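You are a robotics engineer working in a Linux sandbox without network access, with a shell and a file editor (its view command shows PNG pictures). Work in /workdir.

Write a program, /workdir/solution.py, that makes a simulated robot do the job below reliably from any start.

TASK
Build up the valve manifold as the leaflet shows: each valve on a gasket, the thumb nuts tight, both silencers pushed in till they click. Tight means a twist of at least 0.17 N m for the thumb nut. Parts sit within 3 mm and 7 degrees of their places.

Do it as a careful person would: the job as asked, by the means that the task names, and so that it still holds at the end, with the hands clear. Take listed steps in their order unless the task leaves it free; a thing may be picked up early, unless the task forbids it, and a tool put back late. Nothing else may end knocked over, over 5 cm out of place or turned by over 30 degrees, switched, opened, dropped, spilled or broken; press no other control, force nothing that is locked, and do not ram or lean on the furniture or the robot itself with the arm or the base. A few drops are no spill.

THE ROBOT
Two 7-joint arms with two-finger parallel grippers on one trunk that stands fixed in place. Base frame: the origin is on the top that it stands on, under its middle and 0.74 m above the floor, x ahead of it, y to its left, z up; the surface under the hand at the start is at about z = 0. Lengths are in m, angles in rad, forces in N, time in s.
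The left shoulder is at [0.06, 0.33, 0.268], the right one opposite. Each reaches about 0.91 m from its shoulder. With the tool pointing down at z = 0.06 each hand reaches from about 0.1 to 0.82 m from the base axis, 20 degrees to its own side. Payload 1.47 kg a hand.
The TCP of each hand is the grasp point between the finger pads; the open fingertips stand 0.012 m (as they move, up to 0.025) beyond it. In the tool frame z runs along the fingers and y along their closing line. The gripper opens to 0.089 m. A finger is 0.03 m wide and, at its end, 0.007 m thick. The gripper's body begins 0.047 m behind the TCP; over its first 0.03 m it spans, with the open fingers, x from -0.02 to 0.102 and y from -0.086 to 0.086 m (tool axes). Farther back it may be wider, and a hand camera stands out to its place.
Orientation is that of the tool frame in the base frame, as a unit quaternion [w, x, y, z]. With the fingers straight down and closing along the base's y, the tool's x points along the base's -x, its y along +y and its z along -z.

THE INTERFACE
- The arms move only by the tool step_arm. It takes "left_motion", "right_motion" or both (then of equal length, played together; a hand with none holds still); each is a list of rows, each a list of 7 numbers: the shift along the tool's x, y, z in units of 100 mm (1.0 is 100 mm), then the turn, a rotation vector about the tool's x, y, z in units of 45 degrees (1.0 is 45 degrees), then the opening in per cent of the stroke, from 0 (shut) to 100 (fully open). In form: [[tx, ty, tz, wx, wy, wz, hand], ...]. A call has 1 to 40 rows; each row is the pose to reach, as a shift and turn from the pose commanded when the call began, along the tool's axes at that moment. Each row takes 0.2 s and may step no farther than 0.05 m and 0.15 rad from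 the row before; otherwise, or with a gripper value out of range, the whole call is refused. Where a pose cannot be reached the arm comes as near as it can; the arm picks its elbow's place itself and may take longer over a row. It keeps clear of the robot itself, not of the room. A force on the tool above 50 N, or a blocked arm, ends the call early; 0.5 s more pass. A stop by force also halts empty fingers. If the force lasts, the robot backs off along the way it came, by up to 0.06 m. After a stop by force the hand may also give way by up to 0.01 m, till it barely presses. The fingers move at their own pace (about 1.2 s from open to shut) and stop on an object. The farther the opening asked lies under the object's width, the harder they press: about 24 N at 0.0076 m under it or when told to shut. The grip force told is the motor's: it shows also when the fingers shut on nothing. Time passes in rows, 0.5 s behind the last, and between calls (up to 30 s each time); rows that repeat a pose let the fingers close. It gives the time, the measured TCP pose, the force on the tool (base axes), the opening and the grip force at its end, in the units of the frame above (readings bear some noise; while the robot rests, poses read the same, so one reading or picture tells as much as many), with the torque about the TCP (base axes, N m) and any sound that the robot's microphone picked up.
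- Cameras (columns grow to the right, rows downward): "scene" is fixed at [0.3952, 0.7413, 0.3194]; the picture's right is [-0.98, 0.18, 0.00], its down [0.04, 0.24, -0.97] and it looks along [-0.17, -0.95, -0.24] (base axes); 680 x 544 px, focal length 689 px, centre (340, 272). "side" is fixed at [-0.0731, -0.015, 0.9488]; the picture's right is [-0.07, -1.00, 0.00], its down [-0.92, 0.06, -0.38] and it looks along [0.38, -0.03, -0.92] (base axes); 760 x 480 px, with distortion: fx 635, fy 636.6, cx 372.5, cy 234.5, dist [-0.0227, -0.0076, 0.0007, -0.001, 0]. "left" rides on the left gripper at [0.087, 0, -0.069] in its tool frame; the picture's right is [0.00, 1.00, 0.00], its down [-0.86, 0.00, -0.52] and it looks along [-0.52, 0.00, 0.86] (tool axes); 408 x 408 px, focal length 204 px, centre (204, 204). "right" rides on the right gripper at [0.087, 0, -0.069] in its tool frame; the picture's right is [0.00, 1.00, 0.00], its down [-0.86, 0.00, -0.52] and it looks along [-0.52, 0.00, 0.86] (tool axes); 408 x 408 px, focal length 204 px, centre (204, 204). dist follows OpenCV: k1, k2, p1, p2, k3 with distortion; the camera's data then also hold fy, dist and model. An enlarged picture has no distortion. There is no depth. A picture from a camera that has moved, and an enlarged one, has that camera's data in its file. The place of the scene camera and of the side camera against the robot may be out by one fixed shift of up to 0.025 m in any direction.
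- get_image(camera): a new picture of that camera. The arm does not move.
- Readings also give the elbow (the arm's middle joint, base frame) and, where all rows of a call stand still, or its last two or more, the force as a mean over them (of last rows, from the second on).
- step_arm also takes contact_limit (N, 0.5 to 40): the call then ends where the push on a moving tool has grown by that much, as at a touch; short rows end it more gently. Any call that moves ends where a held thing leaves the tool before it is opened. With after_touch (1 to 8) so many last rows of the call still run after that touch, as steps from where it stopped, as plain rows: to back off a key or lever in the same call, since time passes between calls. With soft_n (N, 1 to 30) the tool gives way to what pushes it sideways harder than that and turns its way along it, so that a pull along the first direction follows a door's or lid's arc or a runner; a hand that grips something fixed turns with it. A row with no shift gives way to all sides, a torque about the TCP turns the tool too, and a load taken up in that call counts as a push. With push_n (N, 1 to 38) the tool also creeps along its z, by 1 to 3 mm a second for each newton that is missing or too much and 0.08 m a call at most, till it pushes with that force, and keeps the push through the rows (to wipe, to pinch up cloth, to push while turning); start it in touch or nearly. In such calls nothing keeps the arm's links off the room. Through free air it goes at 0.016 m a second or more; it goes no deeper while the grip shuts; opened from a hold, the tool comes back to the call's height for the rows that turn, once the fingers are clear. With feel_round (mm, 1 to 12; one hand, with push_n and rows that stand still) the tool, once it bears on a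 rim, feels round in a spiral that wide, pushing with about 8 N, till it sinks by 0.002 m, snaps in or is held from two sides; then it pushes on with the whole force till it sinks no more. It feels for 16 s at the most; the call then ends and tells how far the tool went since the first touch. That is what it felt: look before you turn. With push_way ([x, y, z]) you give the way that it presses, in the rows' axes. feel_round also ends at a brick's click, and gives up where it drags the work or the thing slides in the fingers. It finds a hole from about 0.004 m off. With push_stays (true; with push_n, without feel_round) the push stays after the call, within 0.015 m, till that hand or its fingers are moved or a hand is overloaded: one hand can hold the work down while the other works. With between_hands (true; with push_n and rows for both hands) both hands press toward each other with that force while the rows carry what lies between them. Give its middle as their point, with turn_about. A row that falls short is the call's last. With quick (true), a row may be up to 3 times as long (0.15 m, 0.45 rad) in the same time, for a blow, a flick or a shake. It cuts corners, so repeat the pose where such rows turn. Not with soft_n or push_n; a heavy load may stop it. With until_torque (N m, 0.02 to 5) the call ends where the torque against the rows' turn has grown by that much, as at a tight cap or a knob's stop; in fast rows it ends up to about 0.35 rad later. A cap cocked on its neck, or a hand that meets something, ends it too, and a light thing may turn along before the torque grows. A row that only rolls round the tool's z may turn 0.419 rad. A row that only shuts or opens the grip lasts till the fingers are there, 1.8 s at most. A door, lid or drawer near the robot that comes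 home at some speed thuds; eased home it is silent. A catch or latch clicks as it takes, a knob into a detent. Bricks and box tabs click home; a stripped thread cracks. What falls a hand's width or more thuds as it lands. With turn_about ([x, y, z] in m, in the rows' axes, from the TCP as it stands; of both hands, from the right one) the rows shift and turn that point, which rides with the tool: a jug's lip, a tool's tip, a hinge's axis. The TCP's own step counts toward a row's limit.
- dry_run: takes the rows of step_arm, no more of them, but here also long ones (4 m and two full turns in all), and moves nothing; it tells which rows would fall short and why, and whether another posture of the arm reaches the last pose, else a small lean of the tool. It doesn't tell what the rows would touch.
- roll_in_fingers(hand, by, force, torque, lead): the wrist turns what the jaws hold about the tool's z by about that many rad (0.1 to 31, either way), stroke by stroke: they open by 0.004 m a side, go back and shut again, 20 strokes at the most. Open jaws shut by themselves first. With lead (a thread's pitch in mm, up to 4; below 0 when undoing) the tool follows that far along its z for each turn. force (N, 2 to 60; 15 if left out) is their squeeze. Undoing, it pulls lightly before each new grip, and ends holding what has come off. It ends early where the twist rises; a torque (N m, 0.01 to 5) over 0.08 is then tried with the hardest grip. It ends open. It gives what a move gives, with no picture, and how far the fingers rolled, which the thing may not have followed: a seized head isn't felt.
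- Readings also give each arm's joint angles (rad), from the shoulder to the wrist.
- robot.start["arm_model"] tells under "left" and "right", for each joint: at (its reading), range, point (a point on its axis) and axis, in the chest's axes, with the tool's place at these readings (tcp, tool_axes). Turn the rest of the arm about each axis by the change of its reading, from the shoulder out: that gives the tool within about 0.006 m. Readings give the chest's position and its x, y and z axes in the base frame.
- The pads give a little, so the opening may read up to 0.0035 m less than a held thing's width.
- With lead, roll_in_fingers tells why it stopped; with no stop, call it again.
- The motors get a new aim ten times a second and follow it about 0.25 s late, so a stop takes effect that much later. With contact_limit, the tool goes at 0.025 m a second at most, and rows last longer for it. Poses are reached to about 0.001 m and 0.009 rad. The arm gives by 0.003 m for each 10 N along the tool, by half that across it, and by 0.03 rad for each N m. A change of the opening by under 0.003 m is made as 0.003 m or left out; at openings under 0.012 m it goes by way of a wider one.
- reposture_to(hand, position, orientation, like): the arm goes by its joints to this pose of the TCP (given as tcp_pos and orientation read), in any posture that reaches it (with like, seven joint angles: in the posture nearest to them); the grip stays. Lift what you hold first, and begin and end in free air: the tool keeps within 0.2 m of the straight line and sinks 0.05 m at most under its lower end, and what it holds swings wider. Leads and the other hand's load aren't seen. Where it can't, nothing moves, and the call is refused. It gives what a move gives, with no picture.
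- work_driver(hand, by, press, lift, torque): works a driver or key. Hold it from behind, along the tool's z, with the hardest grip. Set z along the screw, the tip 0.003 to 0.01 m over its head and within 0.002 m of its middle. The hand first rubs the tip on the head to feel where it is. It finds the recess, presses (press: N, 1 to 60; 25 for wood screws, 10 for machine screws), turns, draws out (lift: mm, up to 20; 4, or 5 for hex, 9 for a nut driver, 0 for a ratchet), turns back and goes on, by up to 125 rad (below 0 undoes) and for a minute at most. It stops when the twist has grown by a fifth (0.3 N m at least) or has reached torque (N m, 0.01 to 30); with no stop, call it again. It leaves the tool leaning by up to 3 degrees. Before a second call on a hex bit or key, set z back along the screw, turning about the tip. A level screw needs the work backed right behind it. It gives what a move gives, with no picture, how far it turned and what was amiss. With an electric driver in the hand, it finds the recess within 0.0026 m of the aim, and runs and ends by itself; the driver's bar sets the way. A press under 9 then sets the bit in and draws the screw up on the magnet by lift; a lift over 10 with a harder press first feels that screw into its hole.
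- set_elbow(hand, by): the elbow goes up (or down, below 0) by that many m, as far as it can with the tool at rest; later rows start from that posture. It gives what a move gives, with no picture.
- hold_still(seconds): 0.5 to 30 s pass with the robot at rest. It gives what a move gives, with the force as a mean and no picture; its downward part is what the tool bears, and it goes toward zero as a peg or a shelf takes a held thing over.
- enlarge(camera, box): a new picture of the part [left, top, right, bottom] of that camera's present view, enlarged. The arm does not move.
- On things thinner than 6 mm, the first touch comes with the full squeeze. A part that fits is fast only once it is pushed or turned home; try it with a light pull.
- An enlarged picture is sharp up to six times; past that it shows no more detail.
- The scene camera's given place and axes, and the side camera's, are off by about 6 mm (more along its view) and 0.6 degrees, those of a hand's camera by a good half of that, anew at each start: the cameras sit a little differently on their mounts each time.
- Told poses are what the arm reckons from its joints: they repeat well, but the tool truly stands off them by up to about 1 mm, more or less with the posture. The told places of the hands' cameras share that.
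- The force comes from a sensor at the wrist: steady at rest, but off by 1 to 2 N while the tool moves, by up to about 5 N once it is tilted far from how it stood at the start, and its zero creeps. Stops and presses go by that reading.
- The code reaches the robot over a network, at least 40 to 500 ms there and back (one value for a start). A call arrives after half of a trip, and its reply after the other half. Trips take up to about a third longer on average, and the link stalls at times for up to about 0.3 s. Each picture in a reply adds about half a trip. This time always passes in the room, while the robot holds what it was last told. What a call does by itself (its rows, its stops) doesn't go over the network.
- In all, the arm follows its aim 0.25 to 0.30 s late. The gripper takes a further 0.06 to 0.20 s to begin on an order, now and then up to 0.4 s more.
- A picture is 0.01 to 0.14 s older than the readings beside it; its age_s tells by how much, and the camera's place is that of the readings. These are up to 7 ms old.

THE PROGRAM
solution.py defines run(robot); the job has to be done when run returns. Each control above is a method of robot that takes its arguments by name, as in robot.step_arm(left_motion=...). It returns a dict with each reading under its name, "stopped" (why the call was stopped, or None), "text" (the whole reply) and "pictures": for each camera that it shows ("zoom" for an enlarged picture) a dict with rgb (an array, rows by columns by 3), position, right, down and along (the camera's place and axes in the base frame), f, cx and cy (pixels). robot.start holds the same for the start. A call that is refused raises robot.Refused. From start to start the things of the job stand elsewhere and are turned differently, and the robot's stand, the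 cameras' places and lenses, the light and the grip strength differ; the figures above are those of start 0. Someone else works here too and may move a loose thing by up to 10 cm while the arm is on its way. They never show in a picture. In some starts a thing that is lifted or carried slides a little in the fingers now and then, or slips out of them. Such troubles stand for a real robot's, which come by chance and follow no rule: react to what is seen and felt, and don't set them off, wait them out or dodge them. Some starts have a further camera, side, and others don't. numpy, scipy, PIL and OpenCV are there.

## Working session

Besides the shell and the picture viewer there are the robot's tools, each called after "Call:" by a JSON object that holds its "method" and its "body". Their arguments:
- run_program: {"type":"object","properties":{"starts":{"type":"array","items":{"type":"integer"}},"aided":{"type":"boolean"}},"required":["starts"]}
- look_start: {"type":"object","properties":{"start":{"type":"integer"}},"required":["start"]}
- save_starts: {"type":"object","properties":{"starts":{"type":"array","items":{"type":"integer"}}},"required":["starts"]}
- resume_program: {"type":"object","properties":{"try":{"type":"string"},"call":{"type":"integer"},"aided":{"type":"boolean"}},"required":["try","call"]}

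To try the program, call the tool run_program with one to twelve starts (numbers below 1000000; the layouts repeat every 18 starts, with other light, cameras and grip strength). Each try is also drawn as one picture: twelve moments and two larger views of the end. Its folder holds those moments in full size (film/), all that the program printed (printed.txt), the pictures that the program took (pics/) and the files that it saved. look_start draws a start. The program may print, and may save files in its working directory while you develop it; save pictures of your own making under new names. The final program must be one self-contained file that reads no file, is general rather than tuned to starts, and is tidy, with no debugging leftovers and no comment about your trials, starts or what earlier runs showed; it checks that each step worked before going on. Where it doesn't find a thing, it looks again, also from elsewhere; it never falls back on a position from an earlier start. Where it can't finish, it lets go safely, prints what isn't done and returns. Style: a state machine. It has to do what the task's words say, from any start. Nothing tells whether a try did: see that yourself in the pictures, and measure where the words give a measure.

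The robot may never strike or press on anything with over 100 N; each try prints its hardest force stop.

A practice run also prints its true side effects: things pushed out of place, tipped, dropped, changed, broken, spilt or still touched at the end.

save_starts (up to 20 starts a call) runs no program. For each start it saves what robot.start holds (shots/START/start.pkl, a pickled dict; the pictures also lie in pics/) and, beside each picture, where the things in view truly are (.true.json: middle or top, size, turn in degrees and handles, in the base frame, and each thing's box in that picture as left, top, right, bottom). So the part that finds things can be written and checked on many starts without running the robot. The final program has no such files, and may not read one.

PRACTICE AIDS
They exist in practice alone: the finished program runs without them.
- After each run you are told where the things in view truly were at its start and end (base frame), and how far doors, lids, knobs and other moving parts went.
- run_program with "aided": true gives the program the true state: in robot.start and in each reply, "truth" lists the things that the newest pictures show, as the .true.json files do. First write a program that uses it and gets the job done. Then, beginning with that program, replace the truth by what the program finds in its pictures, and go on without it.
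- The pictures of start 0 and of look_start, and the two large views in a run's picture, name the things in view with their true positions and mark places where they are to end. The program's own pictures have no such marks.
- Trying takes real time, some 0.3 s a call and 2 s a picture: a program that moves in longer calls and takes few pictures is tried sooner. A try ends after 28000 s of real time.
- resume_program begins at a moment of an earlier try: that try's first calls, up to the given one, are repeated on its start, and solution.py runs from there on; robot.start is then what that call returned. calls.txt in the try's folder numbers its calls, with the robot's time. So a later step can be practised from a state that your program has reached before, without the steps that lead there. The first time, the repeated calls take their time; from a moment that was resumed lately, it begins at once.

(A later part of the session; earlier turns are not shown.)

```bash
cd /workdir && cat src/d_room.py
```

```text
# ------------------------------------------------------------------ room to move

YELLOW_TRAY_POINTS = np.vstack([frame(-x, x, y, 12)[:, :3] for x, y in ((74.5, 92), (72, 89.5))]
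                               + [ring(35, y, z, r)[:, :3] for y in (-30, 30) for z in (14, 22) for r in (4, 8)]
                               + [ring(-35, y, 11, 2, count=4)[:, :3] for y in (-54, 0, 54)])
GREY_TRAY_POINTS = np.vstack([frame(-50 + rim, 160 - rim, 92 - rim, 13)[:, :3] for rim in (0, 3)]  # about its middle rib
                             + [slab(-25, 25, y - 5, y + 5, 17) for y in (-54, 0, 54)])
ROBOT_POINTS = np.vstack([ring(x, y, z, radius, count=36)[:, :3] for z in range(10, 340, 15)
                          for x, y, radius in ((60, 330, 70), (60, -330, 70), (20, 0, 70))])


class Room:
    """What is known to stand where, as points that a hand has to keep off."""

    def __init__(self):
        self.fixed, self.trays = ROBOT_POINTS, {}
        self.manifold = self.yellow_tray = self.leaflet_foot = None
        self.loose = []
        self.built = []  # with their poses on the manifold

    def furnish(self, manifold):
        """Keeps the hands off what stands around the manifold: the leaflet, the wall and all that is beyond the trays."""
        self.manifold, self.leaflet_foot = manifold, manifold[:3, 3] * (1, 1, 0) + (0.135, 0, 0)
        leaflet = slab(0, 193, -260, 260, 0, 10) @ np.array([[1, 0, 1.4], [0, 1, 0], [0, 0, 0]])
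        beyond_trays = [slab(-285, 215, *sorted((side * near, side * far)), z, 15)
                        for side in (-1, 1) for near, far, z in ((390, 430, 50), (430, 620, 120))]
        wall = grid(range(-285, 215, 20), [-620], range(120, 400, 20))
        self.fixed = np.vstack([ROBOT_POINTS, np.vstack([leaflet, wall, *beyond_trays]) + self.leaflet_foot])

    def note_parts(self, view, parts):
        """The parts found in the view replace those that were known there. On and by the manifold, too much looks like a part."""
        self.loose = [part for part in self.loose if not view.sees(part.points).all()]
        for part in reversed(parts):
            x, y, _ = np.abs(place(inv(self.manifold), part.middle))
            if part.sureness > 0.7 and (x > 0.06 or y > 0.135) and self.may_be_loose(part, 9 * MM):
                self.note_part(part)

    def note_part(self, part):
        self.loose = [part] + self.others(part)

    def note_trays(self, view):
        """The yellow tray shows by its colour, the grey one by the row of gaskets on its ribs."""
        tray = find_tray(view)
        if tray is not None:
            self.yellow_tray, self.trays["yellow"] = tray, place(tray, YELLOW_TRAY_POINTS)
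        row = sorted((part.middle for part in self.loose if part.kind is GASKET), key=lambda middle: middle[1])
        if len(row) == 3 and abs(np.linalg.norm(row[2] - row[0]) - 108 * MM) < 5 * MM:
            (x, y, _), (dx, dy, _) = np.mean(row, 0), row[2] - row[0]
            self.trays["grey"] = place(flat(x, y, 0, np.arctan2(-dx, dy)), GREY_TRAY_POINTS)

    @property
    def clear_height(self):
        """Above this, a hand is clear of the manifold, the trays and all parts."""
        return max([0.1] + [part.points[:, 2].max() + 20 * MM for part in self.loose])

    def others(self, part):
        return [other for other in self.loose if np.linalg.norm((other.middle - part.middle)[:2]) > 12 * MM]

    def obstacles(self, parts):
        on_manifold = np.vstack([MANIFOLD.bulk] + [part.points for part in self.built])
        return np.vstack([self.fixed, place(self.manifold, on_manifold), *self.trays.values()] + [part.points for part in parts])

    @property
    def solids(self):
        """The manifold and what is built on it as boxes in its frame."""
        return [np.multiply(box, MM) for box in (MANIFOLD_BODY, *FITTINGS)] + [(part.points.min(0), part.points.max(0)) for part in self.built]

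    @property
    def screens(self):
        return [(self.manifold, (low + 2 * MM, high - 2 * MM)) for low, high in self.solids]

    def hidden_share(self, part, tool):
        """How much of the part the manifold hides from the camera with the tool in this pose."""
        return np.mean(hidden(part.points, (tool @ LENS_MOUNT)[:3, 3], self.screens))

    def floor(self, view, pixels, rise):
        """The height of what parts lie on whose middles show at these pixels, rise above it."""
        heights = np.full(len(pixels), TRAY_FLOOR)
        for low, high in self.solids:
            top = self.manifold[2, 3] + high[2]
            over = place(inv(self.manifold), view.on_level(pixels, top + rise))
            heights[np.all((over > low - 2 * MM) & (over < high + 2 * MM), 1, where=[True, True, False]) & (top > heights)] = top
        return heights

    def may_be_loose(self, part, doubt):
        """Not if it is built in, drawn on the leaflet, in a basket, or sunk in something by more than the doubt about its place."""
        x, y, _ = part.middle - self.leaflet_foot
        points = np.vstack([part.points, part.middle])
        gaps = [(place(self.manifold, other.middle) - part.middle)[:2] for other in self.built if other.kind is part.kind]
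        return ((x < 0 or abs(y) > 0.23) and abs(y) < 0.44 and all(np.linalg.norm(gap) > 12 * MM for gap in gaps)
                and min(gap_to(place(inv(self.manifold), points), self.solids), points[:, 2].min()) > -doubt)

    def spare_places(self, kind):
        """Where a part may be set aside, as (cost, place). Round ones may roll, so they go into their tray if they can."""
        places = [(4.0, place(self.manifold, (0, y * MM, 0))) for y in (92, -92)]
        places += [(6.0, spot * (1, 1, 0)) for spot in place(self.manifold, grid([-105], (-120, -60, 0, 60, 120), [0]))]
        if kind.is_round and self.yellow_tray is not None:
            places += [(np.linalg.norm(spot) / 0.1, place(self.yellow_tray, spot + TRAY_FLOOR * Z)) for spot in slab(-40, 40, -60, 60, 0, 12)]
        return places


def crowding(tool, opening, obstacles, floor):
    """Nothing for a gap of 5 mm between hand and obstacles, a little for a narrower one and a lot for an overlap."""
    gap = clearance(tool, opening, obstacles, floor) / MM
    return 3 * max(0.0, 1 - gap / 5) + 10 * max(0.0, 0.5 - gap) if gap > -4 else np.inf


# ------------------------------------------------------------------ grasps
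# A part that doesn't lie as it is built in is gripped with a tilt and put down with the opposite one.

REGRIP_COST = 10


@dataclass(eq=False)
class Grasp:
    """The pads close on the part's grip and reach past it by depth, with gap on either side as they come."""
    part: Part
    grip: Grip
    frame: np.ndarray  # at the grip's point: y is the closing line and z the way in
    tilt: float
    depth: float
    gap: float

    @property
    def width(self):
        return self.grip.width * MM

    @property
    def opening(self):
        return min(self.width + 2 * self.gap, STROKE)

    @cached_property
    def tool(self):
        sine, cosine = abs(np.sin(self.tilt)), np.cos(self.tilt)
        along_tip = min(self.depth / (sine + 1e-9), 2 * FINGER_HALF_WIDTH)
        up_the_sides = (2 * self.depth - along_tip * sine) / cosine
        return self.frame @ turn(y=self.tilt) @ shift(np.copysign(FINGER_HALF_WIDTH - along_tip / 2, self.tilt), 0,
                                                      up_the_sides / 2 - fingertip(self.width))

    @property
    def load(self):
        """The part with its pose in the tool frame."""
        return Part(self.part.kind, inv(self.tool) @ self.part.pose)

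    def backed(self, by):
        return shift(*-by * self.frame[:3, 2]) @ self.tool


def twins(part):
    """The poses that the part may be said to have: a round one is turned about its axis until its y is level."""
    if part.kind.is_round:
        x, y, z = part.pose[2, :3]
        spins = np.arange(0, 180, 15) * DEG if abs(z) > np.cos(12 * DEG) else [0]
        return [part.pose @ turn(z=np.arctan2(y, x) + spin) for spin in spins]
    return [part.pose] + [part.pose @ shift(z=GASKET_THICK) @ turn(x=np.pi)] * (part.kind is GASKET)


def grasps(part):
    """The ways to grip the part, as (cost, grasp)."""
    for T, grip, way in itertools.product(twins(part), part.kind.grips, (1, -1)):
        closing = way * T[:3, :3] @ grip.axis
        if abs(closing[2]) < np.sin(46 * DEG):
            inward = unit(closing[2] * closing - Z)
            frame = pose(np.c_[np.cross(closing, inward), closing, inward], place(T, np.multiply(grip.point, MM)))
            for tilt, depth, gap in itertools.product((0, 12, 24, 35, 45, 55, -12, -24), grip.depths, (5, 3.5, 2.5)):
                yield (grip.cost + abs(tilt) / 15 + (grip.depths[0] - depth) / 3 + 4 * abs(closing[2]),
                       Grasp(Part(part.kind, T), grip, frame, tilt * DEG, depth * MM, gap * MM))


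def awkwardness(tool):
    """The cost of putting something down with the tool in this attitude; endless if that can't be done."""
    tilt = tool_tilt(tool) / DEG
    return max(0.0, abs(tilt) - 35) / 4 if abs(tool[2, 1]) < 0.3 and -50 < tilt < 60 else np.inf


def finger_level(load, width):
    """How low the fingers reach in the frame of the part that they hold."""
    return lowest(inv(load.pose), finger_boxes(width))


def seat_cost(load, width):
    """The cost of building the part in as it is held; endless if that can't be done."""
    spare = (finger_level(load, width) - load.kind.lowest_finger) / MM
    return max(0.0, 4 - spare) + awkwardness(inv(load.pose)) if spare > 0 else np.inf


def rests_in_reach(load):
    """How the held part can be put down, as (cost, its pose with its middle over the origin)."""
    for up, regrips in load.kind.rests:
        rest = upward(up)
        cost = REGRIP_COST * regrips + awkwardness(rest @ inv(load.pose))
        if cost < np.inf:
            yield cost, raised(rest, load.kind.rest_height(rest[:3, :3])) @ shift(*-load.kind.middle)


def onward_cost(grasp, reluctance=0.0):
    """What it costs to bring the part to its seat from this grasp, at once or by setting it aside."""
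    cost = seat_cost(grasp.load, grasp.width)
    if cost < np.inf:
        return cost
    return 8 + reluctance + min((cost for cost, _ in rests_in_reach(grasp.load)), default=np.inf)


def shoves(part, manifold):
    """The ways to push the part with the edge of one finger or of both, as (the tool's pose behind it, the way, the opening)."""
    for yaw in np.arange(0, 360, 15) * DEG:
        heading = shift(*part.middle) @ pose(manifold[:3, :3]) @ turn(z=yaw)
        points = place(inv(heading), part.points)
        back, top = points[:, 0].min() - FINGER_HALF_WIDTH - 5 * MM, points[:, 2].max()
        for (opening, aside), level, facing in itertools.product(((0, 0), (38, 24), (38, -24)), (0, 0.5), (0, np.pi)):
            start = heading @ tool_pose((back, aside * MM, level * top + fingertip(opening * MM)), facing)
            for length in (30, 50, 70, 90):
                yield start, length * MM * heading[:3, 0], opening * MM


def shove_cost(part, way, obstacles):
    """The cost of pushing the part this way, and of how little room it has then; endless if something is in its way.

    A round part may roll on, so it is not sent toward the table's open edge on the robot's side.
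    """
    if part.kind.is_round and unit(way)[0] < -0.3:
        return np.inf
    heading = flat(*part.middle, np.arctan2(way[1], way[0]))
    points, length = place(inv(heading), part.points), np.linalg.norm(way)
    lane = (np.r_[0, points[:, 1].min(), points[:, 2].min() + 2 * MM], points.max(0) + length * X)
    overlap = -gap_to(place(inv(heading), obstacles), [lane]) / MM
    room = cKDTree(obstacles[:, :2]).query((part.points + way)[:, :2])[0].min() / MM
    return length / (30 * MM) + max(0.0, 25 - room) / 2 + 3 * max(0.0, overlap) if overlap < 3 else np.inf
```

```bash
cd /workdir && sed -n 1,300p src/e_job.py
```

```text
# ------------------------------------------------------------------ the job

CALIBRATION_VIEWS = [(0, 25, (0.01, 0, 0.11)), (85, 0, (0, 0, 0.1)), (170, 0, (-0.01, 0, 0.1)), (60, -25, (0, 0, 0.1)),
                     (0, -30, (0, 0, 0.09)), (0, 0, (0, 0.05, 0.09)), (0, 0, (0, -0.05, 0.09))]  # yaw, tilt, place over the manifold
LOOKOUTS = [(0.01, 0.26), (0, 0.08), (-0.08, 0.2), (0.03, 0.38), (0, -0.08), (-0.12, 0), (0.08, 0.2), (0, -0.24)]  # y toward the hand's side
LET_GO_HEIGHTS = {NUT: 6.5 * MM, SILENCER: 2 * MM}  # how far above their seats these stand before they are made fast
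TIGHT = 0.18  # N m
MOST_TRIES = 14


class State(Enum):
    GET_READY = auto()
    CALIBRATE = auto()
    READ_LEAFLET = auto()
    NEXT_STEP = auto()
    FIND = auto()
    PICK = auto()
    SHOVE = auto()
    SET_ASIDE = auto()
    CARRY = auto()
    LOWER = auto()
    PRESS_HOME = auto()
    SCREW_DOWN = auto()
    TIGHTEN = auto()
    CHECK = auto()
    RECOVER = auto()
    FINISH = auto()
    DONE = auto()


@dataclass(eq=False)
class Step:
    title: str
    hand: Hand
    kind: Kind
    seat: np.ndarray  # the part's pose on the manifold
    fast: bool = False
    tries: int = 0
    misses: int = 0  # grasps that failed in a row
    last_seen: Part = None  # as it was when the fingers last met it
    tried: list = field(default_factory=list)  # the tool poses of its grasps so far

    @cached_property
    def result(self):
        return Part(self.kind, self.seat)


class Job:
    """The state machine: each state is the method of its name and gives the next state."""

    def __init__(self, robot):
        readings = {key: value for key, value in robot.start.items() if key != "pictures"}
        self.room = Room()
        self.hands = self.left, self.right = [Hand(robot, name, readings, self.room) for name in ("left", "right")]
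        self.hand, self.steps = self.right, None
        self.part = self.grasp = self.seat = None
        self.setbacks = 0

    @property
    def step(self):
        return self.steps[0]

    def run(self, state=State.GET_READY):
        while state is not State.DONE:
            try:
                state = getattr(self, state.name.lower())()
            except Trouble as trouble:
                print(f"{state.name}: {trouble}")
                self.setbacks += 1
                state = State.RECOVER if self.setbacks < MOST_TRIES else State.FINISH

    # -------------------------------------------------------------- shared moves

    def take_turn(self, hand):
        if hand is not self.hand:
            self.hand.park()
            self.hand = hand

    def view_of(self, point, distance, radius, tilt=25 * DEG):
        """A picture of the point from above, or None if the arm can't get there."""
        hand = self.hand
        hand.opening = STROKE
        for yaw in (60, 20, 100):
            if hand.travel(looking_at(np.array(point), distance, hand.side * yaw * DEG, tilt)):
                return hand.look(point, radius)
        return None

    def close_view(self, part):
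        centre = (part.points.min(0) + part.points.max(0)) / 2
        return self.hand.look(centre, np.linalg.norm(part.points - centre, axis=1).max() + 12 * MM)

    def load_in_room(self):
        return Part(self.hand.load.kind, self.hand.tcp @ self.hand.load.pose)

    def follow_load(self):
        """Looks how the part sits in the fingers now."""
        hand, part, axis = self.hand, self.load_in_room(), self.grasp.grip.axis
        if abs(hand.width - self.grasp.width) > 4 * MM:
            raise Trouble(f"the {part.kind.name} is no longer in the fingers")
        pivot = shift(*place(hand.load.pose, np.multiply(self.grasp.grip.point, MM)))
        slid = [raised(hand.tcp @ shift(x * MM) @ pivot @ turn(y=angle * DEG) @ inv(pivot) @ hand.load.pose, -z * MM)
                for angle in (0, -9, 9) for x in (0, -3, 3) for z in (0, 3, 6, -3)]
        enough = 0.9 if part.kind is SILENCER else part.kind.good_share  # its long flanks still fit when it has slid
        fit = best_fit([self.close_view(part)], part.kind, slid, np.r_[1.5 - axis, 0.7 + 2.3 * axis], enough, favour=0.1)
        if fit.share < 0.42:
            raise Trouble(f"the {part.kind.name} doesn't sit in the fingers as it should")
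        hand.load = Part(part.kind, inv(hand.tcp) @ fit.pose)

    def let_go(self):
        hand = self.hand
        hand.grip(min(hand.width + 9 * MM, STROKE))
        if hand.load:
            self.step.last_seen, hand.load = self.load_in_room(), None
        hand.go(raised(hand.aim, 40 * MM), step=0.02, settle=0)

    def put_down(self, options):
        tool, = self.hand.reach(options, 15 * MM)
        self.hand.feel(raised(tool, -4 * MM), 5)
        self.let_go()
        self.room.note_part(self.step.last_seen)

    # -------------------------------------------------------------- getting ready

    def get_ready(self):
        for hand in self.hands:
            hand.opening = STROKE
            hand.park()
        return State.CALIBRATE

    def calibrate(self):
        for hand in (self.right, self.left):
            if hand.manifold is None:
                self.take_turn(hand)
                self.calibrate_camera(self.find_manifold())
        self.room.furnish(self.left.manifold)
        return State.READ_LEAFLET

    def find_manifold(self):
        known = [tuple(hand.manifold[:2, 3]) for hand in self.hands if hand.manifold is not None]
        for x, y in known + list(itertools.product((0.28, 0.37, 0.22), (-0.04, 0.05, -0.13, 0.14, -0.22))):
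            view = self.view_of((x, y, MANIFOLD_TOP), 0.25 - 0.01 * (self.setbacks % 3), 0.125)
            sighting = view and sight_ports(view)
            if sighting:
                return sighting[0]
        raise Trouble("the manifold is nowhere to be seen")

    def calibrate_camera(self, rough):
        hand, sightings = self.hand, []
        for yaw, tilt, over in CALIBRATION_VIEWS:
            if hand.travel(tool_pose(place(rough, over), hand.side * yaw * DEG, tilt * DEG)):
                view = hand.look(rough[:3, 3], 0.062)
                sighting = sight_ports(view, rough)
                if sighting:
                    sightings.append((view, *sighting[1:]))
        if len(sightings) < 5:
            raise Trouble(f"the {hand.name} camera saw the ports too seldom")
        correction, manifold, scatter = solve_camera(sightings, rough)
        if scatter > 0.5 * MM:
            raise Trouble(f"the {hand.name} camera's views don't agree")
        hand.correction, hand.manifold = correction, manifold

    def read_leaflet(self):
        for aside in (0, -0.08, 0.08):
            view = self.view_of(self.room.leaflet_foot + (0.035, aside, 0.053), 0.25, 0.17, -12 * DEG)
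            colours = view and valve_order(view, self.room.manifold)
            if colours:
                break
        else:
            raise Trouble("the valves' order can't be read from the leaflet")
        stack = [(self.left, [GASKET] * 3, 0), (self.left, [VALVES[colour] for colour in colours], GASKET_THICK),
                 (self.right, [NUT] * 3, GASKET_THICK + VALVE_HEIGHT)]
        layers = [[Step(f"{kind.name} on station {number}", hand, kind, shift(0, y * MM, z))
                   for number, kind, y in zip((1, 2, 3), kinds, STATIONS)] for hand, kinds, z in stack]
        layers.append([Step(f"silencer in the {side} exhaust", self.right, SILENCER, shift(0, y * MM, -STEM_LENGTH))
                       for side, y in zip(("left", "right"), EXHAUSTS)])
        self.steps = [step for layer in layers for step in layer + layer[:-1]]  # a finished layer is checked once more
        return State.NEXT_STEP

    # -------------------------------------------------------------- fetching a part

    def next_step(self):
        if not self.steps:
            return State.FINISH
        self.setbacks = 0
        self.step.hand.out_of_reach.clear()
        self.take_turn(self.step.hand)
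        return State.CHECK if self.step.result in self.room.built else State.FIND

    def find(self):
        """Seeks the step's part: first where it was last seen, then in its tray, then all round."""
        step, room, last_seen = self.step, self.room, self.step.last_seen
        step.tries, step.last_seen = step.tries + 1, None
        if step.tries > MOST_TRIES:
            return State.FINISH
        if last_seen in room.loose and self.study(Part(step.kind, last_seen.pose)):
            return State.PICK
        if last_seen and self.search(last_seen.middle[:2], as_laid_out=False):
            return State.PICK
        if any(self.search(room.manifold[:2, 3] + (x, self.hand.side * y), as_laid_out=True) for x, y in LOOKOUTS):
            return State.PICK
        raise Trouble(f"no {step.kind.name} is to be seen")

    def search(self, centre, as_laid_out):
        """Looks at the place from above and follows up the leads; first, if asked, those that lie as parts are laid out."""
        room, wanted = self.room, self.step.kind
        view = self.view_of(np.r_[centre, 0.01], 0.27 - 0.01 * (self.setbacks % 3), 0.14)
        if view is None:
            return False
        room.note_parts(view, survey(view, [kind for kind in KINDS if kind.is_round == wanted.is_round], room.floor))
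        room.note_trays(view)
        while leads := [part for part in room.loose if as_laid_out and part.kind is wanted and view in part.views]:
            if self.inspect(leads):
                return True
        known = [part for part in room.loose if part.kind.is_round and part.kind is not wanted and part.sureness > 0.9]
        leads = [part for part in survey(view, [wanted], room.floor, strewn=True)
                 if room.may_be_loose(part, 9 * MM) and not any(other.covers(part.middle, view) for other in known)]
        return any(map(self.study, sorted(leads, key=lambda part: np.linalg.norm(part.middle[:2] - centre) - 0.4 * part.sureness)))

    def inspect(self, leads):
        """Measures the handiest of the parts from close by, and studies it if it doesn't fit well. Tells whether it is there."""
        try:
            self.hover(leads, 70 * MM)
        except OutOfReach:
            return self.study(leads[0])
        self.part.views.append(self.close_view(self.part))
        fit = locate(self.part)
        if fit.share < self.part.kind.good_share:
            return self.study(self.part)
        self.part.pose = fit.pose
        return True

    def study(self, part):
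        """Measures the part, however it lies, from two opposite sides. Tells whether it is there."""
        hand, room, yaws = self.hand, self.room, []
        tools, obstacles = [tool_pose(part.middle + 0.095 * Z, yaw * DEG) for yaw in range(0, 360, 15)], room.obstacles([])

        def costs(tool):
            yield from (4 * (np.pi - abs(wrap(tool_yaw(tool) - yaw))) for yaw in yaws)
            yield 15 * room.hidden_share(part, tool)
            yield crowding(tool, hand.opening, obstacles, 0)

        room.loose.append(part)
        try:
            for _ in range(2):
                tool, = hand.reach([(costs(tool), tool) for tool in tools])
                yaws.append(tool_yaw(tool))
                part.views.append(self.close_view(part))
                part.views[-1].screens += room.screens
            fit = locate(part, strewn=True)
        except OutOfReach:
            fit = Fit(part.pose)
        room.loose = [other for other in room.loose if other.kind is not part.kind or other in room.others(part)]
        self.part = Part(part.kind, fit.pose)
        if fit.share < 0.6 or not room.may_be_loose(self.part, 4 * MM):
            return False
        room.note_part(self.part)
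        return True

    def hover(self, parts, above):
        """Chooses one of the parts and a grasp for it, and brings the hand over it."""
        def costs(cost, grasp, obstacles):
            yield cost
            yield onward_cost(grasp, 2 * (self.step.tries - 1)) + 8 * sum(alike(grasp.tool, tool) for tool in self.step.tried)
            yield crowding(grasp.tool, grasp.opening, np.vstack([obstacles, grasp.part.points]), grasp.part.points[:, 2].min())
            if not self.step.kind.is_round and seat_cost(grasp.load, grasp.width) < np.inf:
                (crowded,), tool, _ = next(self.seatings(grasp.load, grasp.width, obstacles))
                yield min(crowded + self.hand.strain(tool), 2 * REGRIP_COST)

        options = []
        for part in parts:
            obstacles = self.room.obstacles(self.room.others(part))
            options += [(costs(cost, grasp, obstacles), grasp.tool, part, grasp) for cost, grasp in grasps(part)]
        _, self.part, self.grasp = self.hand.reach(options, above)

    def pick(self):
        if self.step.misses >= 2:
            return State.SHOVE
        try:
            self.hover([self.part], 65 * MM)
        except OutOfReach:
            return State.SHOVE
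        hand, grasp, name = self.hand, self.grasp, self.part.kind.name
        self.step.misses += 1
        self.step.tried.append(grasp.tool)
        self.step.last_seen, self.step.fast = self.part, False
        hand.grip(grasp.opening)
        hand.go(grasp.backed(40 * MM))
        if hand.feel(grasp.tool, 5) and hand.tcp[2, 3] > grasp.tool[2, 3] + grasp.depth - 1 * MM:
            raise Trouble(f"the fingers met something on their way down to the {name}")
        hand.grip(0)
        if not -3.5 * MM < hand.width - grasp.width < 1.5 * MM:
            raise Trouble(f"the fingers didn't close on the {name}")
        x, _, z = place(inv(hand.tcp), grasp.tool[:3, 3])
        hand.load = Part(self.part.kind, shift(x, 0, z) @ grasp.load.pose)
        self.room.loose = self.room.others(self.part)
        if hand.feel(raised(hand.aim, 30 * MM), 12, step=5 * MM):
            raise Trouble(f"the {name} didn't come up in the fingers")
        self.step.misses = 0
```

```bash
cd /workdir && sed -n 301,531p src/e_job.py
```

```text
        return State.CARRY if seat_cost(hand.load, grasp.width) < np.inf else State.SET_ASIDE

    def shove(self):
        """Pushes a part that the fingers can't get round with a finger's edge, to where it has more room."""
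        hand, part, step = self.hand, self.part, self.step
        obstacles = self.room.obstacles(self.room.others(part))
        step.misses, step.last_seen = 0, part

        def costs(start, way, opening):
            yield shove_cost(part, way, obstacles)
            yield crowding(start, opening, np.vstack([obstacles, part.points]), 0)
            yield max(crowding(shift(*way * share) @ start, opening, obstacles, 0) for share in (0.33, 0.67, 1))
            yield hand.strain(shift(*way) @ start)

        options = [(costs(start, way, opening), start, way, opening) for start, way, opening in shoves(part, self.room.manifold)]
        start, way, opening = hand.reach(options, 65 * MM)
        hand.grip(opening)
        if hand.feel(start, 5) and hand.tcp[2, 3] > start[2, 3] + 3 * MM:
            raise Trouble(f"the fingers met something on their way down beside the {part.kind.name}")
        hand.feel(shift(*way) @ start, 8, step=4 * MM)
        step.last_seen, self.room.loose = Part(part.kind, hand.tcp @ inv(start) @ part.pose), self.room.others(part)
        hand.feel(shift(*-3 * MM * unit(way)) @ hand.aim, 8)
        hand.go(hand.lifted(hand.aim), step=0.02, settle=0)
        return State.FIND

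    def set_aside(self):
        """Puts the part down where, and so that, the hand can get a better grip on it."""
        hand, kind, width = self.hand, self.step.kind, self.grasp.width
        obstacles = self.room.obstacles(self.room.loose)
        taken = np.vstack([obstacles] + [place(self.room.manifold, step.result.points) for step in self.steps if step.kind is GASKET])

        def costs(cost, part, tool, again, floor):
            yield cost
            near = taken[(np.linalg.norm(taken - part.middle, axis=1) < 0.07) & (taken[:, 2] > floor + 1.5 * MM)]
            yield 0 if np.linalg.norm(part.points[::5, None] - near, axis=2).min(initial=1) > 7 * MM else np.inf
            yield crowding(tool, width + 9 * MM, obstacles, floor)
            yield min(crowding(again, width + 14 * MM, obstacles, floor), 2 * REGRIP_COST)
            yield min(2 * hand.strain(again), 2 * REGRIP_COST)

        options = []
        for cost, rest in rests_in_reach(hand.load):
            _, best = min(grasps(Part(kind, rest)), key=lambda pair: pair[0] + onward_cost(pair[1]))
            tool = rest @ inv(hand.load.pose)
            fall = max(0.0, -lowest(tool, finger_boxes(width)))
            for (place_cost, spot), yaw in itertools.product(self.room.spare_places(kind), np.arange(0, 360, 20) * DEG):
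                there = flat(*spot, yaw)
                put = raised(there @ tool, fall)
                options.append((costs(3 * cost + place_cost + fall / (2 * MM), Part(kind, there @ rest), put, there @ best.tool, spot[2]), put))
        self.put_down(options)
        return State.FIND

    # -------------------------------------------------------------- building it in

    def over_seat(self, by):
        """The tool pose that holds the part this far above its seat."""
        return raised(self.seat, by) @ inv(self.hand.load.pose)

    def above_seat(self):
        return self.load_in_room().pose[2, 3] - self.seat[2, 3]

    @property
    def entry(self):
        """How far above its seat the part meets its stud or port."""
        return STEM_LENGTH if self.step.kind is SILENCER else STUD_HEIGHT - self.step.seat[2, 3]

    def seatings(self, load, width, obstacles):
        """The ways to build the part in from this hold, as (costs, the tool's pose, the part's pose)."""
        for yaw in range(0, 360, 10) if load.kind.is_round else [0]:
            seat = self.hand.manifold @ self.step.seat @ turn(z=yaw * DEG)
            tool = seat @ inv(load.pose)
            yield [crowding(tool, width + 9 * MM, obstacles, seat[2, 3])], tool, seat

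    def carry(self):
        hand, width = self.hand, self.grasp.width
        self.follow_load()
        if seat_cost(hand.load, width) == np.inf:
            return State.SET_ASIDE
        try:
            _, self.seat = hand.reach(self.seatings(hand.load, width, self.room.obstacles(self.room.loose)), self.entry + 8 * MM)
        except OutOfReach:
            return State.SET_ASIDE
        return State.LOWER

    def lower(self):
        """Lowers the part onto its stud or into its port; where it catches, the hand feels round for the way in."""
        hand = self.hand
        for spiral in (2.5, 3, 4):
            self.follow_load()
            low_enough = max(LET_GO_HEIGHTS.get(self.step.kind, 0), -finger_level(hand.load, self.grasp.width)) + 2.5 * MM
            hand.go(self.over_seat(self.entry + 5 * MM), step=0.01)
            hand.feel(self.over_seat(-2 * MM), 5)
            for level, wide in ((self.entry - 2.5 * MM, spiral), (low_enough, 1.5)):
                if self.above_seat() > max(level, low_enough):
                    hand.play([hand.aim] * 2, push_n=8, feel_round=wide, push_way=list(-hand.aim[2, :3]))
                    hand.feel(raised(hand.aim, -2 * MM - self.above_seat()), 5)
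            if self.above_seat() < low_enough:
                self.let_go()
                return State.CHECK
            hand.go(raised(hand.aim, self.entry + 8 * MM - self.above_seat()), step=0.01)
        raise Trouble(f"the {self.step.kind.name} doesn't go down to its seat")

    def press_home(self):
        """Pushes on the silencer's top with shut fingers."""
        hand = self.hand
        top = place(hand.manifold @ self.step.seat, (0, 0, 51 * MM))
        hand.opening = 0
        pressed, = hand.reach([([], tool_pose(top + fingertip(0) * Z, hand.side * yaw * DEG)) for yaw in (30, 60, 90)], 25 * MM, 6)
        reply = hand.play(hand.rows_to([raised(pressed, -14 * MM)], 2 * MM, 0.05), contact_limit=26)
        self.step.fast = "snap" in reply["text"] or "click" in reply["text"] or bool(reply["stopped"])
        hand.go(raised(pressed, 30 * MM), settle=0)
        return State.CHECK

    def on_nut(self, yaw, by=0.0):
        return tool_pose(place(self.hand.manifold @ self.step.seat, (0, 0, 7 * MM + fingertip(NUT_WIDTH) + by)), yaw)

    def roll(self, angle, pace=0.41, **options):
        """Rolls the tool about its own axis, clockwise from above, by no more than pace in a row."""
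        count = int(abs(angle) / pace) + 1
        return self.hand.play([self.hand.aim @ turn(z=angle * (i + 1) / count) for i in range(count)], **options)

    def stroke(self, length, press=0.0, **options):
        """Turns the open hand back, grips the nut and turns it. Tells whether a torque asked for ended the turn."""
        hand = self.hand
        hand.grip(NUT_WIDTH + 8 * MM)
        self.roll(-np.clip(2.5 - hand.side * hand.joints[6], 0, length))
        hand.go(self.on_nut(tool_yaw(hand.aim), press))
        hand.grip(0)
        if abs(hand.width - NUT_WIDTH) > 3 * MM:
            raise Trouble("the fingers didn't close on the nut")
        if press:
            hand.play([raised(hand.aim, -press)])
        reply = self.roll(min(length, 2.8 + hand.side * hand.joints[6]), **options)
        return "torque" in (reply["stopped"] or "")

    def screw_down(self):
        hand = self.hand
        hand.opening = NUT_WIDTH + 8 * MM
        on_nut, = hand.reach([([], self.on_nut(0))], 25 * MM)
        if hand.feel(on_nut, 5):
            raise Trouble("the fingers met something on their way down to the nut")
        for stroke in range(13):
            if self.stroke(5.0, 1.5 * MM if stroke == 0 else 0, until_torque=0.08):
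                return State.TIGHTEN
        raise Trouble("the nut doesn't come to its seat")

    def tighten(self):
        """Turns on while the pads slip, then tries the twist slowly: a stop in a fast turn springs back and undoes the nut."""
        for _ in range(3):
            for _ in range(4):
                self.stroke(5.0)
            self.step.fast = self.stroke(0.4, pace=0.025, until_torque=TIGHT)
            if self.step.fast:
                break
        self.let_go()
        return State.CHECK

    def check(self):
        """Looks where the manifold is now, and whether and how the step's part sits on it."""
        hand, step = self.hand, self.step
        self.room.built = [part for part in self.room.built if part is not step.result]
        self.follow_manifold()
        seat = hand.manifold @ step.seat
        guesses = [raised(seat, z * MM) for z in (0, 4, 8, 12)]
        if step.kind in VALVES.values():
            guesses.append(raised(seat, VALVE_HEIGHT) @ turn(x=np.pi))
        fit = best_fit([self.close_view(Part(step.kind, seat))], step.kind, guesses, (0.4, 0.4, 3, 1, 1, 4))
        off = as_vector(inv(seat) @ fit.pose)
        if fit.share < 0.55 or np.linalg.norm(off[:2]) > 2 * MM or np.linalg.norm(off[3:]) > 5 * DEG:
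            return State.FIND
        if off[2] < 2 * MM and (step.fast or not step.kind.is_round):
            self.room.built.append(step.result)
            self.room.loose = self.room.others(Part(step.kind, seat))
            self.steps.pop(0)
            return State.NEXT_STEP
        step.tries += 1
        if step.tries > MOST_TRIES:
            return State.FINISH
        return {NUT: State.SCREW_DOWN, SILENCER: State.PRESS_HOME}.get(step.kind, State.FIND)

    def follow_manifold(self):
        """Looks at the manifold from above and, if it has been moved, takes its new place for both hands."""
        hand = self.hand
        hand.opening = STROKE
        for _ in range(3):
            hand.reach([([abs(yaw - 15) / 20], tool_pose(place(hand.manifold, (0.01, 0, 0.13)), hand.side * yaw * DEG)) for yaw in (15, 0, 40)])
            fit = relocate_manifold(hand.look(hand.manifold[:3, 3], 0.14), hand.manifold)
            if fit.share < 0.4:
                fit = relocate_manifold(hand.look(), hand.manifold)
            moved, ends = inv(hand.manifold) @ fit.pose, grid([0], EXHAUSTS, [0])
            if fit.share < 0.4 or np.linalg.norm(place(moved, ends) - ends, axis=1).max() < 1.4 * MM:
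                return
            for holder in (*self.hands, self.room):
                holder.manifold = holder.manifold @ moved

    # -------------------------------------------------------------- setbacks and the end

    def free_hand(self):
        """Puts back what the hand still holds, and lifts it clear."""
        hand = self.hand
        hand.resync()
        hand.grip(hand.opening)
        if hand.load and hand.width > 5 * MM:
            self.put_down([([], self.grasp.tool)])
        else:
            self.let_go()

    def recover(self):
        self.free_hand()
        if self.setbacks > 1:
            self.hand.park()
        if self.steps is None:
            return State.GET_READY if self.room.manifold is None else State.READ_LEAFLET
        return State.CHECK

    def finish(self):
        for action in (self.free_hand, self.hand.park):
            try:
                action()
            except Trouble as trouble:
                print(f"FINISH: {trouble}")
        if self.steps is None:
            print("Not done: nothing is built.")
        elif self.steps:
            print("Not done:", "; ".join(dict.fromkeys(step.title for step in self.steps if step.result not in self.room.built)))
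        else:
            print("The manifold is built.")
        return State.DONE


def run(robot):
    Job(robot).run()
```

```bash
cd /workdir && cat harness.py | head -120; cat resume.sh; cat stub.py; sed -n 1,60p dev.py
```

```text
# development harness: logs, keeps views, saves the job at each state so that a try can be resumed
import sys; sys.path.insert(0,'/workdir')
import dev
from dev import *
import json, traceback, copy
OUT=open('o.txt','a'); LOG=[]; EL=[]
def P(*a): print(*a,file=OUT,flush=True)
dev.P=P
def things(r):
    T=r.get('truth')
    return [] if T is None else T['things'] if isinstance(T,dict) else T
class Wrap:
    def __init__(s,robot,n=0): s.r=robot; s.start=robot.start; s.Refused=robot.Refused; s.n=n; s.t=0; s.truth=[]
    def __getstate__(s): return {}
    def __getattr__(s,name):
        if name.startswith('__'): raise AttributeError(name)
        f=getattr(s.r,name)
        def call(**k):
            try: r=f(**k)
            except s.Refused as e: P('   REFUSED',name,e); raise
            s.n+=1; s.t=r.get('time_s',s.t)
            if r.get('pictures') : s.truth=things(r)
            opts={a:(np.round(b,2).tolist() if isinstance(b,list) else b) for a,b in k.items() if not a.endswith('motion')}
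            if name=='dry_run':
                if 'fall short' in r['text']: P('     dry:',r['text'][20:150])
            elif name=='reposture_to':
                h=k['hand']; dq=np.abs(np.array(r[h+'_joint angles'])-k['like']).max()
                EL.append((s.n,h,r[h+'_tcp_pos'],r[h+'_elbow'],r[h+'_joint angles'],CUR.get('state')))
                if dq>0.4 or r['stopped']: P(f'   #{s.n} REPOSTURE',np.array(k['like']),r[h+'_joint angles'],r[h+'_tcp_pos'],r['stopped'])
            elif name=='step_arm':
                h='left' if 'left_motion' in k else 'right'
                extra=[f'{a}={b}' for a,b in r.items() if not a.startswith(('left_','right_','chest')) and 'joints allow' not in a and 'head pan' not in a and not a.startswith('stopped in') and a not in('time_s','pictures','truth','text','stopped')]
                EL.append((s.n,h,r[h+'_tcp_pos'],r[h+'_elbow'],r[h+'_joint angles'],CUR.get('state')))
                if opts or r['stopped'] or extra:
                    P(f'   #{s.n} {s.t:.0f}s',opts,len(k[h+'_motion']),'|',r['stopped'] and r['stopped'].split(';')[0].replace('stopped in ','').replace('the force on the tool changed by as much as was asked','TOUCH').replace('the torque grew by the amount asked','TORQUE').replace(f' ({h} hand)',''),'|',np.round(np.array(r[h+'_tcp_pos'])*1e3,1),'F',r[h+'_wrist_force'],'T',r[h+'_ft_torque'],'w',r[h+'_grip_width'],r[h+'_grasp_force'],'q7',r[h+'_joint angles'][6],*extra)
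            return r
        return call
CUR={}
def logged(name):
    f=getattr(dev,name)
    def g(*a,**k):
        fit=f(*a,**k); who=sys._getframe(1).f_code.co_name
        if who in('follow_load','check','inspect','study','follow_manifold'):
            kind,guess=(a[1],a[2][0]) if name=='best_fit' else (a[0].kind,a[0].pose) if name=='locate' else (MANIFOLD,a[1])
            moved=vec(inv(guess)@fit.pose)
            if name!='relocate_manifold' or fit.share<0.55 or np.abs(moved).max()>0.8:
                P(f'   fit {who} v{len(LOG)-1} share {fit.share:.2f} moved',moved,'at',vec(fit.pose)[:3],'up',fit.pose[2,:3])
            LOG[-1].setdefault('fits',[]).append((kind.edges.__name__,fit.pose,fit.share,guess,who))
        return fit
    setattr(dev,name,g)
for _n in('best_fit','locate','relocate_manifold'): logged(_n)
_survey=dev.survey
def survey_logged(view,kinds,floor,strewn=False):
    t0=time.time(); parts=_survey(view,kinds,floor,strewn); room=floor.__self__
    P(f'   stock v{len(LOG)-1} strewn={strewn} {time.time()-t0:.1f}s',*[f"{p.kind.name[:3]}{'' if room.may_be_loose(p,0.009) else '-X'}{(p.middle*1e3).round().astype(int).tolist()}{p.sureness:.2f}".replace(' ','') for p in parts],*room.trays)
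    return parts
dev.survey=survey_logged
_study=Job.study
def study_logged(self,part):
    ok=_study(self,part); P('   study ->',ok); return ok
Job.study=study_logged
_look=Hand.look
def look_logged(self,*a):
    v=_look(self,*a); LOG.append(dict(tag=CUR.get('state'),view=pack(v),hand=self.name,n=self.robot.n,truth=self.robot.truth))
    if len(a)==2 and a[1]<0.061:
        near=[(t['name'],t['centre'],t.get('yaw'),t.get('tilt')) for t in self.robot.truth if np.linalg.norm(np.array(t['centre'])-a[0])<0.03 and 'manifold' not in t['name'] and 'tray' not in t['name']]
        if near: P('   truth',*near)
    return v
Hand.look=look_logged
dev.print=lambda *a:(P('PRINT',*a),print(*a))
def slim(job):
    return job
def patch_states(w):
    for st in State:
        name=st.name.lower()
        if not hasattr(Job,name): continue
        def make(f,st):
            def g(self):
                CUR['state']=st.name
                extra=self.steps[0].title if self.steps else ''
                P(f'{st.name} #{w.n} {w.t:.0f}s cpu {time.process_time():.0f} {extra}')
                if st.name in('NEXT_STEP','FIND','SCREW_DOWN','TIGHTEN','CARRY','PICK','CHECK','SET_ASIDE','SHOVE','LOWER','RECOVER','PRESS_HOME'): save(self,st,w.n)
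                out=f(self)
                if st.name=='CALIBRATE':
                    for h in self.hands: P('  ',h.name,vec(h.correction),vec(h.manifold))
                if st.name=='PICK' and self.hand.load:
                    g=self.grasp; P('   grasp',g.frame[:3,3]*1e3,g.grip.point,'depth',round(g.depth*1e3,1),'yaw',round(tool_yaw(g.tool)/DEG),'roll',round(np.arcsin(g.tool[2,1])/DEG),'tilt',round(g.tilt/DEG),'gap',g.gap,'width',self.hand.width,self.hand.reading('grasp_force'),'held',vec(self.hand.load.pose))
                if st.name in('CARRY','SET_ASIDE'): P('   yaw',round(tool_yaw(self.hand.aim)/DEG),'tilt',round(tool_tilt(self.hand.aim)/DEG),self.hand.joints)
                return out
            return g
        setattr(Job,name,make(getattr(Job,name),st))
class Pk(pickle.Pickler):
    def persistent_id(s,o):
        if isinstance(o,Kind): return KINDS.index(o)
        if isinstance(o,View) and s.drop or isinstance(o,Wrap): return -1
class Un(pickle.Unpickler):
    def persistent_load(s,i): return KINDS[i] if i>=0 else None
def save(job,st,n):
    os.makedirs('states',exist_ok=True)
    with open(f'states/{n}.pkl','wb') as f:
        p=Pk(f); p.drop=True; p.dump((job,st.name))
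def main(robot,resume=None,tweak=None):
    t0=time.time()
    if resume:
        job,st=Un(open(f'/workdir/runs/{resume[0]}/states/{resume[1]}.pkl','rb')).load(); st=State[st]
        w=Wrap(robot,resume[1])
        for h in job.hands: h.robot=w
    else:
        w=Wrap(robot); job=Job(w); st=State.GET_READY
    if tweak: st=tweak(job,w) or st
    patch_states(w)
    try: job.run(st)
    except BaseException: P(traceback.format_exc()); raise
    finally:
        P('END',w.t,time.time()-t0); pickle.dump(LOG,open('log.pkl','wb')); pickle.dump(EL,open('elbow.pkl','wb'))
#!/bin/bash
# usage: resume.sh RUN CALL [number of steps to finish]
cat > /workdir/solution.py <<EOT
exec(open('/workdir/harness.py').read())
def tweak(job,w):
    job.steps=job.steps[:${3:-99}]
def run(robot): main(robot,resume=('$1',$2),tweak=tweak)
EOT
exec(open('/workdir/harness.py').read())
def run(robot): main(robot)
import glob, pickle, time, sys, os
sys.path.insert(0,'/workdir')
_src=''.join(open(f).read() for f in sorted(glob.glob('/workdir/src/*.py')))
open('/tmp/_sol_%d.py'%os.getpid(),'w').write(_src)
exec(compile(_src,'/tmp/_sol_%d.py'%os.getpid(),'exec'))
np.set_printoptions(precision=2,suppress=True,linewidth=170)
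def vec(T):
    v=as_vector(T); return np.r_[v[:3]*1e3,v[3:]/DEG]
def overlay(view,samples,T,k=2,im=None,col=(0,255,255)):
    if im is None: im=cv2.resize(view.rgb.clip(0,255).astype(np.uint8),None,fx=k,fy=k,interpolation=cv2.INTER_CUBIC)
    if callable(samples): samples=samples(place(inv(T),view.eye))
    P=place(T,samples[:,:3]); s=view.sees(P)
    for u,ok in zip(view.project(P)*k-0.5,s):
        if abs(u).max()<1e4: cv2.circle(im,(int(round(u[0]*16)),int(round(u[1]*16))),16,col if ok else (255,0,255),-1,cv2.LINE_AA,4)
    return im
def pack(v): 
    d=dict(v.__dict__); d['rgb']=d['rgb'].astype(np.uint8); return d
def unpack(d):
    v=View.__new__(View); v.__dict__.update(d); v.rgb=v.rgb.astype(np.float32); return v
```

```bash
cd /workdir && sed -n 740,900p runs/046_start149/calls.txt | awk '{printf "%s %s %s | ", $1,$2,$4} END {print ""}'; ls runs/046_start149/pics | grep png | sed -n 90,150p | tr '\n' ' '
```

```text
740 1291.1 enlarge | 741 1292.9 enlarge | 742 1294.2 step_arm | 743 1295.3 reposture_to | 744 1295.5 dry_run | 745 1296.9 step_arm | 746 1297.2 enlarge | 747 1298.9 enlarge | 748 1300.1 step_arm | 749 1301.3 reposture_to | 750 1301.5 dry_run | 751 1302.9 step_arm | 752 1303.1 enlarge | 753 1304.9 enlarge | 754 1306.2 step_arm | 755 1308.0 reposture_to | 756 1308.3 dry_run | 757 1309.7 step_arm | 758 1309.9 enlarge | 759 1319.8 step_arm | 760 1321.2 reposture_to | 761 1321.4 dry_run | 762 1322.8 step_arm | 763 1323.0 enlarge | 764 1328.4 step_arm | 765 1329.3 reposture_to | 766 1329.6 dry_run | 767 1331.0 step_arm | 768 1333.0 step_arm | 769 1334.3 step_arm | 770 1339.3 step_arm | 771 1340.8 step_arm | 772 1341.8 step_arm | 773 1343.2 step_arm | 774 1344.4 step_arm | 775 1345.6 step_arm | 776 1348.4 reposture_to | 777 1348.6 dry_run | 778 1350.8 step_arm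 | 779 1351.2 enlarge | 780 1353.1 enlarge | 781 1354.6 step_arm | 782 1357.7 reposture_to | 783 1357.9 dry_run | 784 1359.3 step_arm | 785 1359.5 enlarge | 786 1360.8 step_arm | 787 1365.0 reposture_to | 788 1365.2 dry_run | 789 1366.6 step_arm | 790 1366.8 enlarge | 791 1369.1 step_arm | 792 1375.9 reposture_to | 793 1376.1 dry_run | 794 1377.5 step_arm | 795 1377.7 enlarge | 796 1396.8 step_arm | 797 1400.3 reposture_to | 798 1400.6 dry_run | 799 1401.9 step_arm | 800 1402.2 enlarge | 801 1403.5 step_arm | 802 1407.6 reposture_to | 803 1407.8 dry_run | 804 1409.2 step_arm | 805 1409.5 enlarge | 806 1416.8 step_arm | 807 1423.5 reposture_to | 808 1423.7 dry_run | 809 1425.4 step_arm | 810 1427.3 step_arm | 811 1428.7 step_arm | 812 1433.7 step_arm | 813 1435.1 step_arm | 814 1437.1 step_arm | 815 1442.0 step_arm | 816 1443.2 step_arm | 817 1447.6 reposture_to | 818 1448.6 step_arm | 819 1451.5 reposture_to | 820 1451.8 dry_run | 821 1453.5 step_arm | 822 1456.2 step_arm | 823 1457.4 step_arm | 824 1458.7 step_arm | 825 1460.5 step_arm | 826 1464.2 reposture_to | 827 1464.4 dry_run | 828 1466.0 step_arm | 829 1466.2 enlarge | 830 1467.5 step_arm | 831 1471.7 reposture_to | 832 1471.9 dry_run | 833 1473.3 step_arm | 834 1473.5 enlarge | 835 1477.9 step_arm | 836 1479.7 reposture_to | 837 1479.9 dry_run | 838 1481.5 step_arm | 839 1482.4 step_arm | 840 1483.8 step_arm | 841 1488.8 step_arm | 842 1490.2 step_arm | 843 1492.1 step_arm | 844 1492.4 enlarge | 845 1493.8 step_arm | 846 1498.6 reposture_to | 847 1498.8 dry_run | 848 1500.4 step_arm | 849 1500.7 enlarge | 850 1502.2 step_arm | 851 1505.4 step_arm | 852 1506.6 step_arm | 853 1507.8 step_arm | 854 1509.3 step_arm | 855 1512.1 reposture_to | 856 1512.3 dry_run | 857 1513.7 step_arm | 858 1514.0 enlarge | 859 1515.7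 enlarge | 860 1518.1 step_arm | 861 1520.7 reposture_to | 862 1521.0 dry_run | 863 1523.1 step_arm | 864 1528.2 step_arm | 865 1529.2 step_arm | 866 1531.4 step_arm | 867 1534.0 reposture_to | 868 1534.2 dry_run | 869 1535.6 step_arm | 870 1535.8 enlarge | 871 1537.6 enlarge | 872 1538.8 step_arm | 873 1540.8 reposture_to | 874 1541.0 dry_run | 875 1542.4 step_arm | 876 1542.6 enlarge | 877 1549.3 step_arm | 878 1552.4 reposture_to | 879 1552.6 dry_run | 880 1554.0 step_arm | 881 1554.2 enlarge | 882 1557.6 step_arm | 883 1558.6 reposture_to | 884 1558.8 dry_run | 885 1560.2 step_arm | 886 1562.2 step_arm | 887 1563.5 step_arm | 888 1568.5 step_arm | 889 1569.9 step_arm | 890 1571.9 step_arm | 891 1576.7 step_arm | 892 1579.8 reposture_to | 893 1580.1 dry_run | 894 1581.8 step_arm | 895 1584.4 step_arm | 896 1585.8 step_arm | 897 1587.0 step_arm | 898 1588.5 step_arm | 899 1591.3 reposture_to | 900 1591.5 dry_run | 
1349_zoom.png 1354_zoom.png 1360_zoom.png 1365_zoom.png 1370_zoom.png 1375_zoom.png 1380_zoom.png 1385_zoom.png 138_zoom.png 1390_zoom.png 1395_zoom.png 1400_zoom.png 1405_zoom.png 1410_zoom.png 1415_zoom.png 1428_zoom.png 1433_zoom.png 1438_zoom.png 1443_zoom.png 1448_zoom.png 144_zoom.png 1453_zoom.png 1458_zoom.png 1463_zoom.png 1468_zoom.png 1473_zoom.png 1479_zoom.png 1484_zoom.png 1489_zoom.png 1494_zoom.png 1499_zoom.png 1504_zoom.png 1509_zoom.png 1514_zoom.png 1519_zoom.png 1524_zoom.png 1529_zoom.png 1534_zoom.png 1539_zoom.png 1544_zoom.png 1550_zoom.png 1555_zoom.png 1560_zoom.png 1565_zoom.png 1570_zoom.png 1575_zoom.png 157_zoom.png 1580_zoom.png 1585_zoom.png 158_zoom.png 1590_zoom.png 1595_zoom.png 1600_zoom.png 1605_zoom.png 1610_zoom.png 1615_zoom.png 1621_zoom.png 1626_zoom.png 1631_zoom.png 1636_zoom.png 1641_zoom.png 
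```

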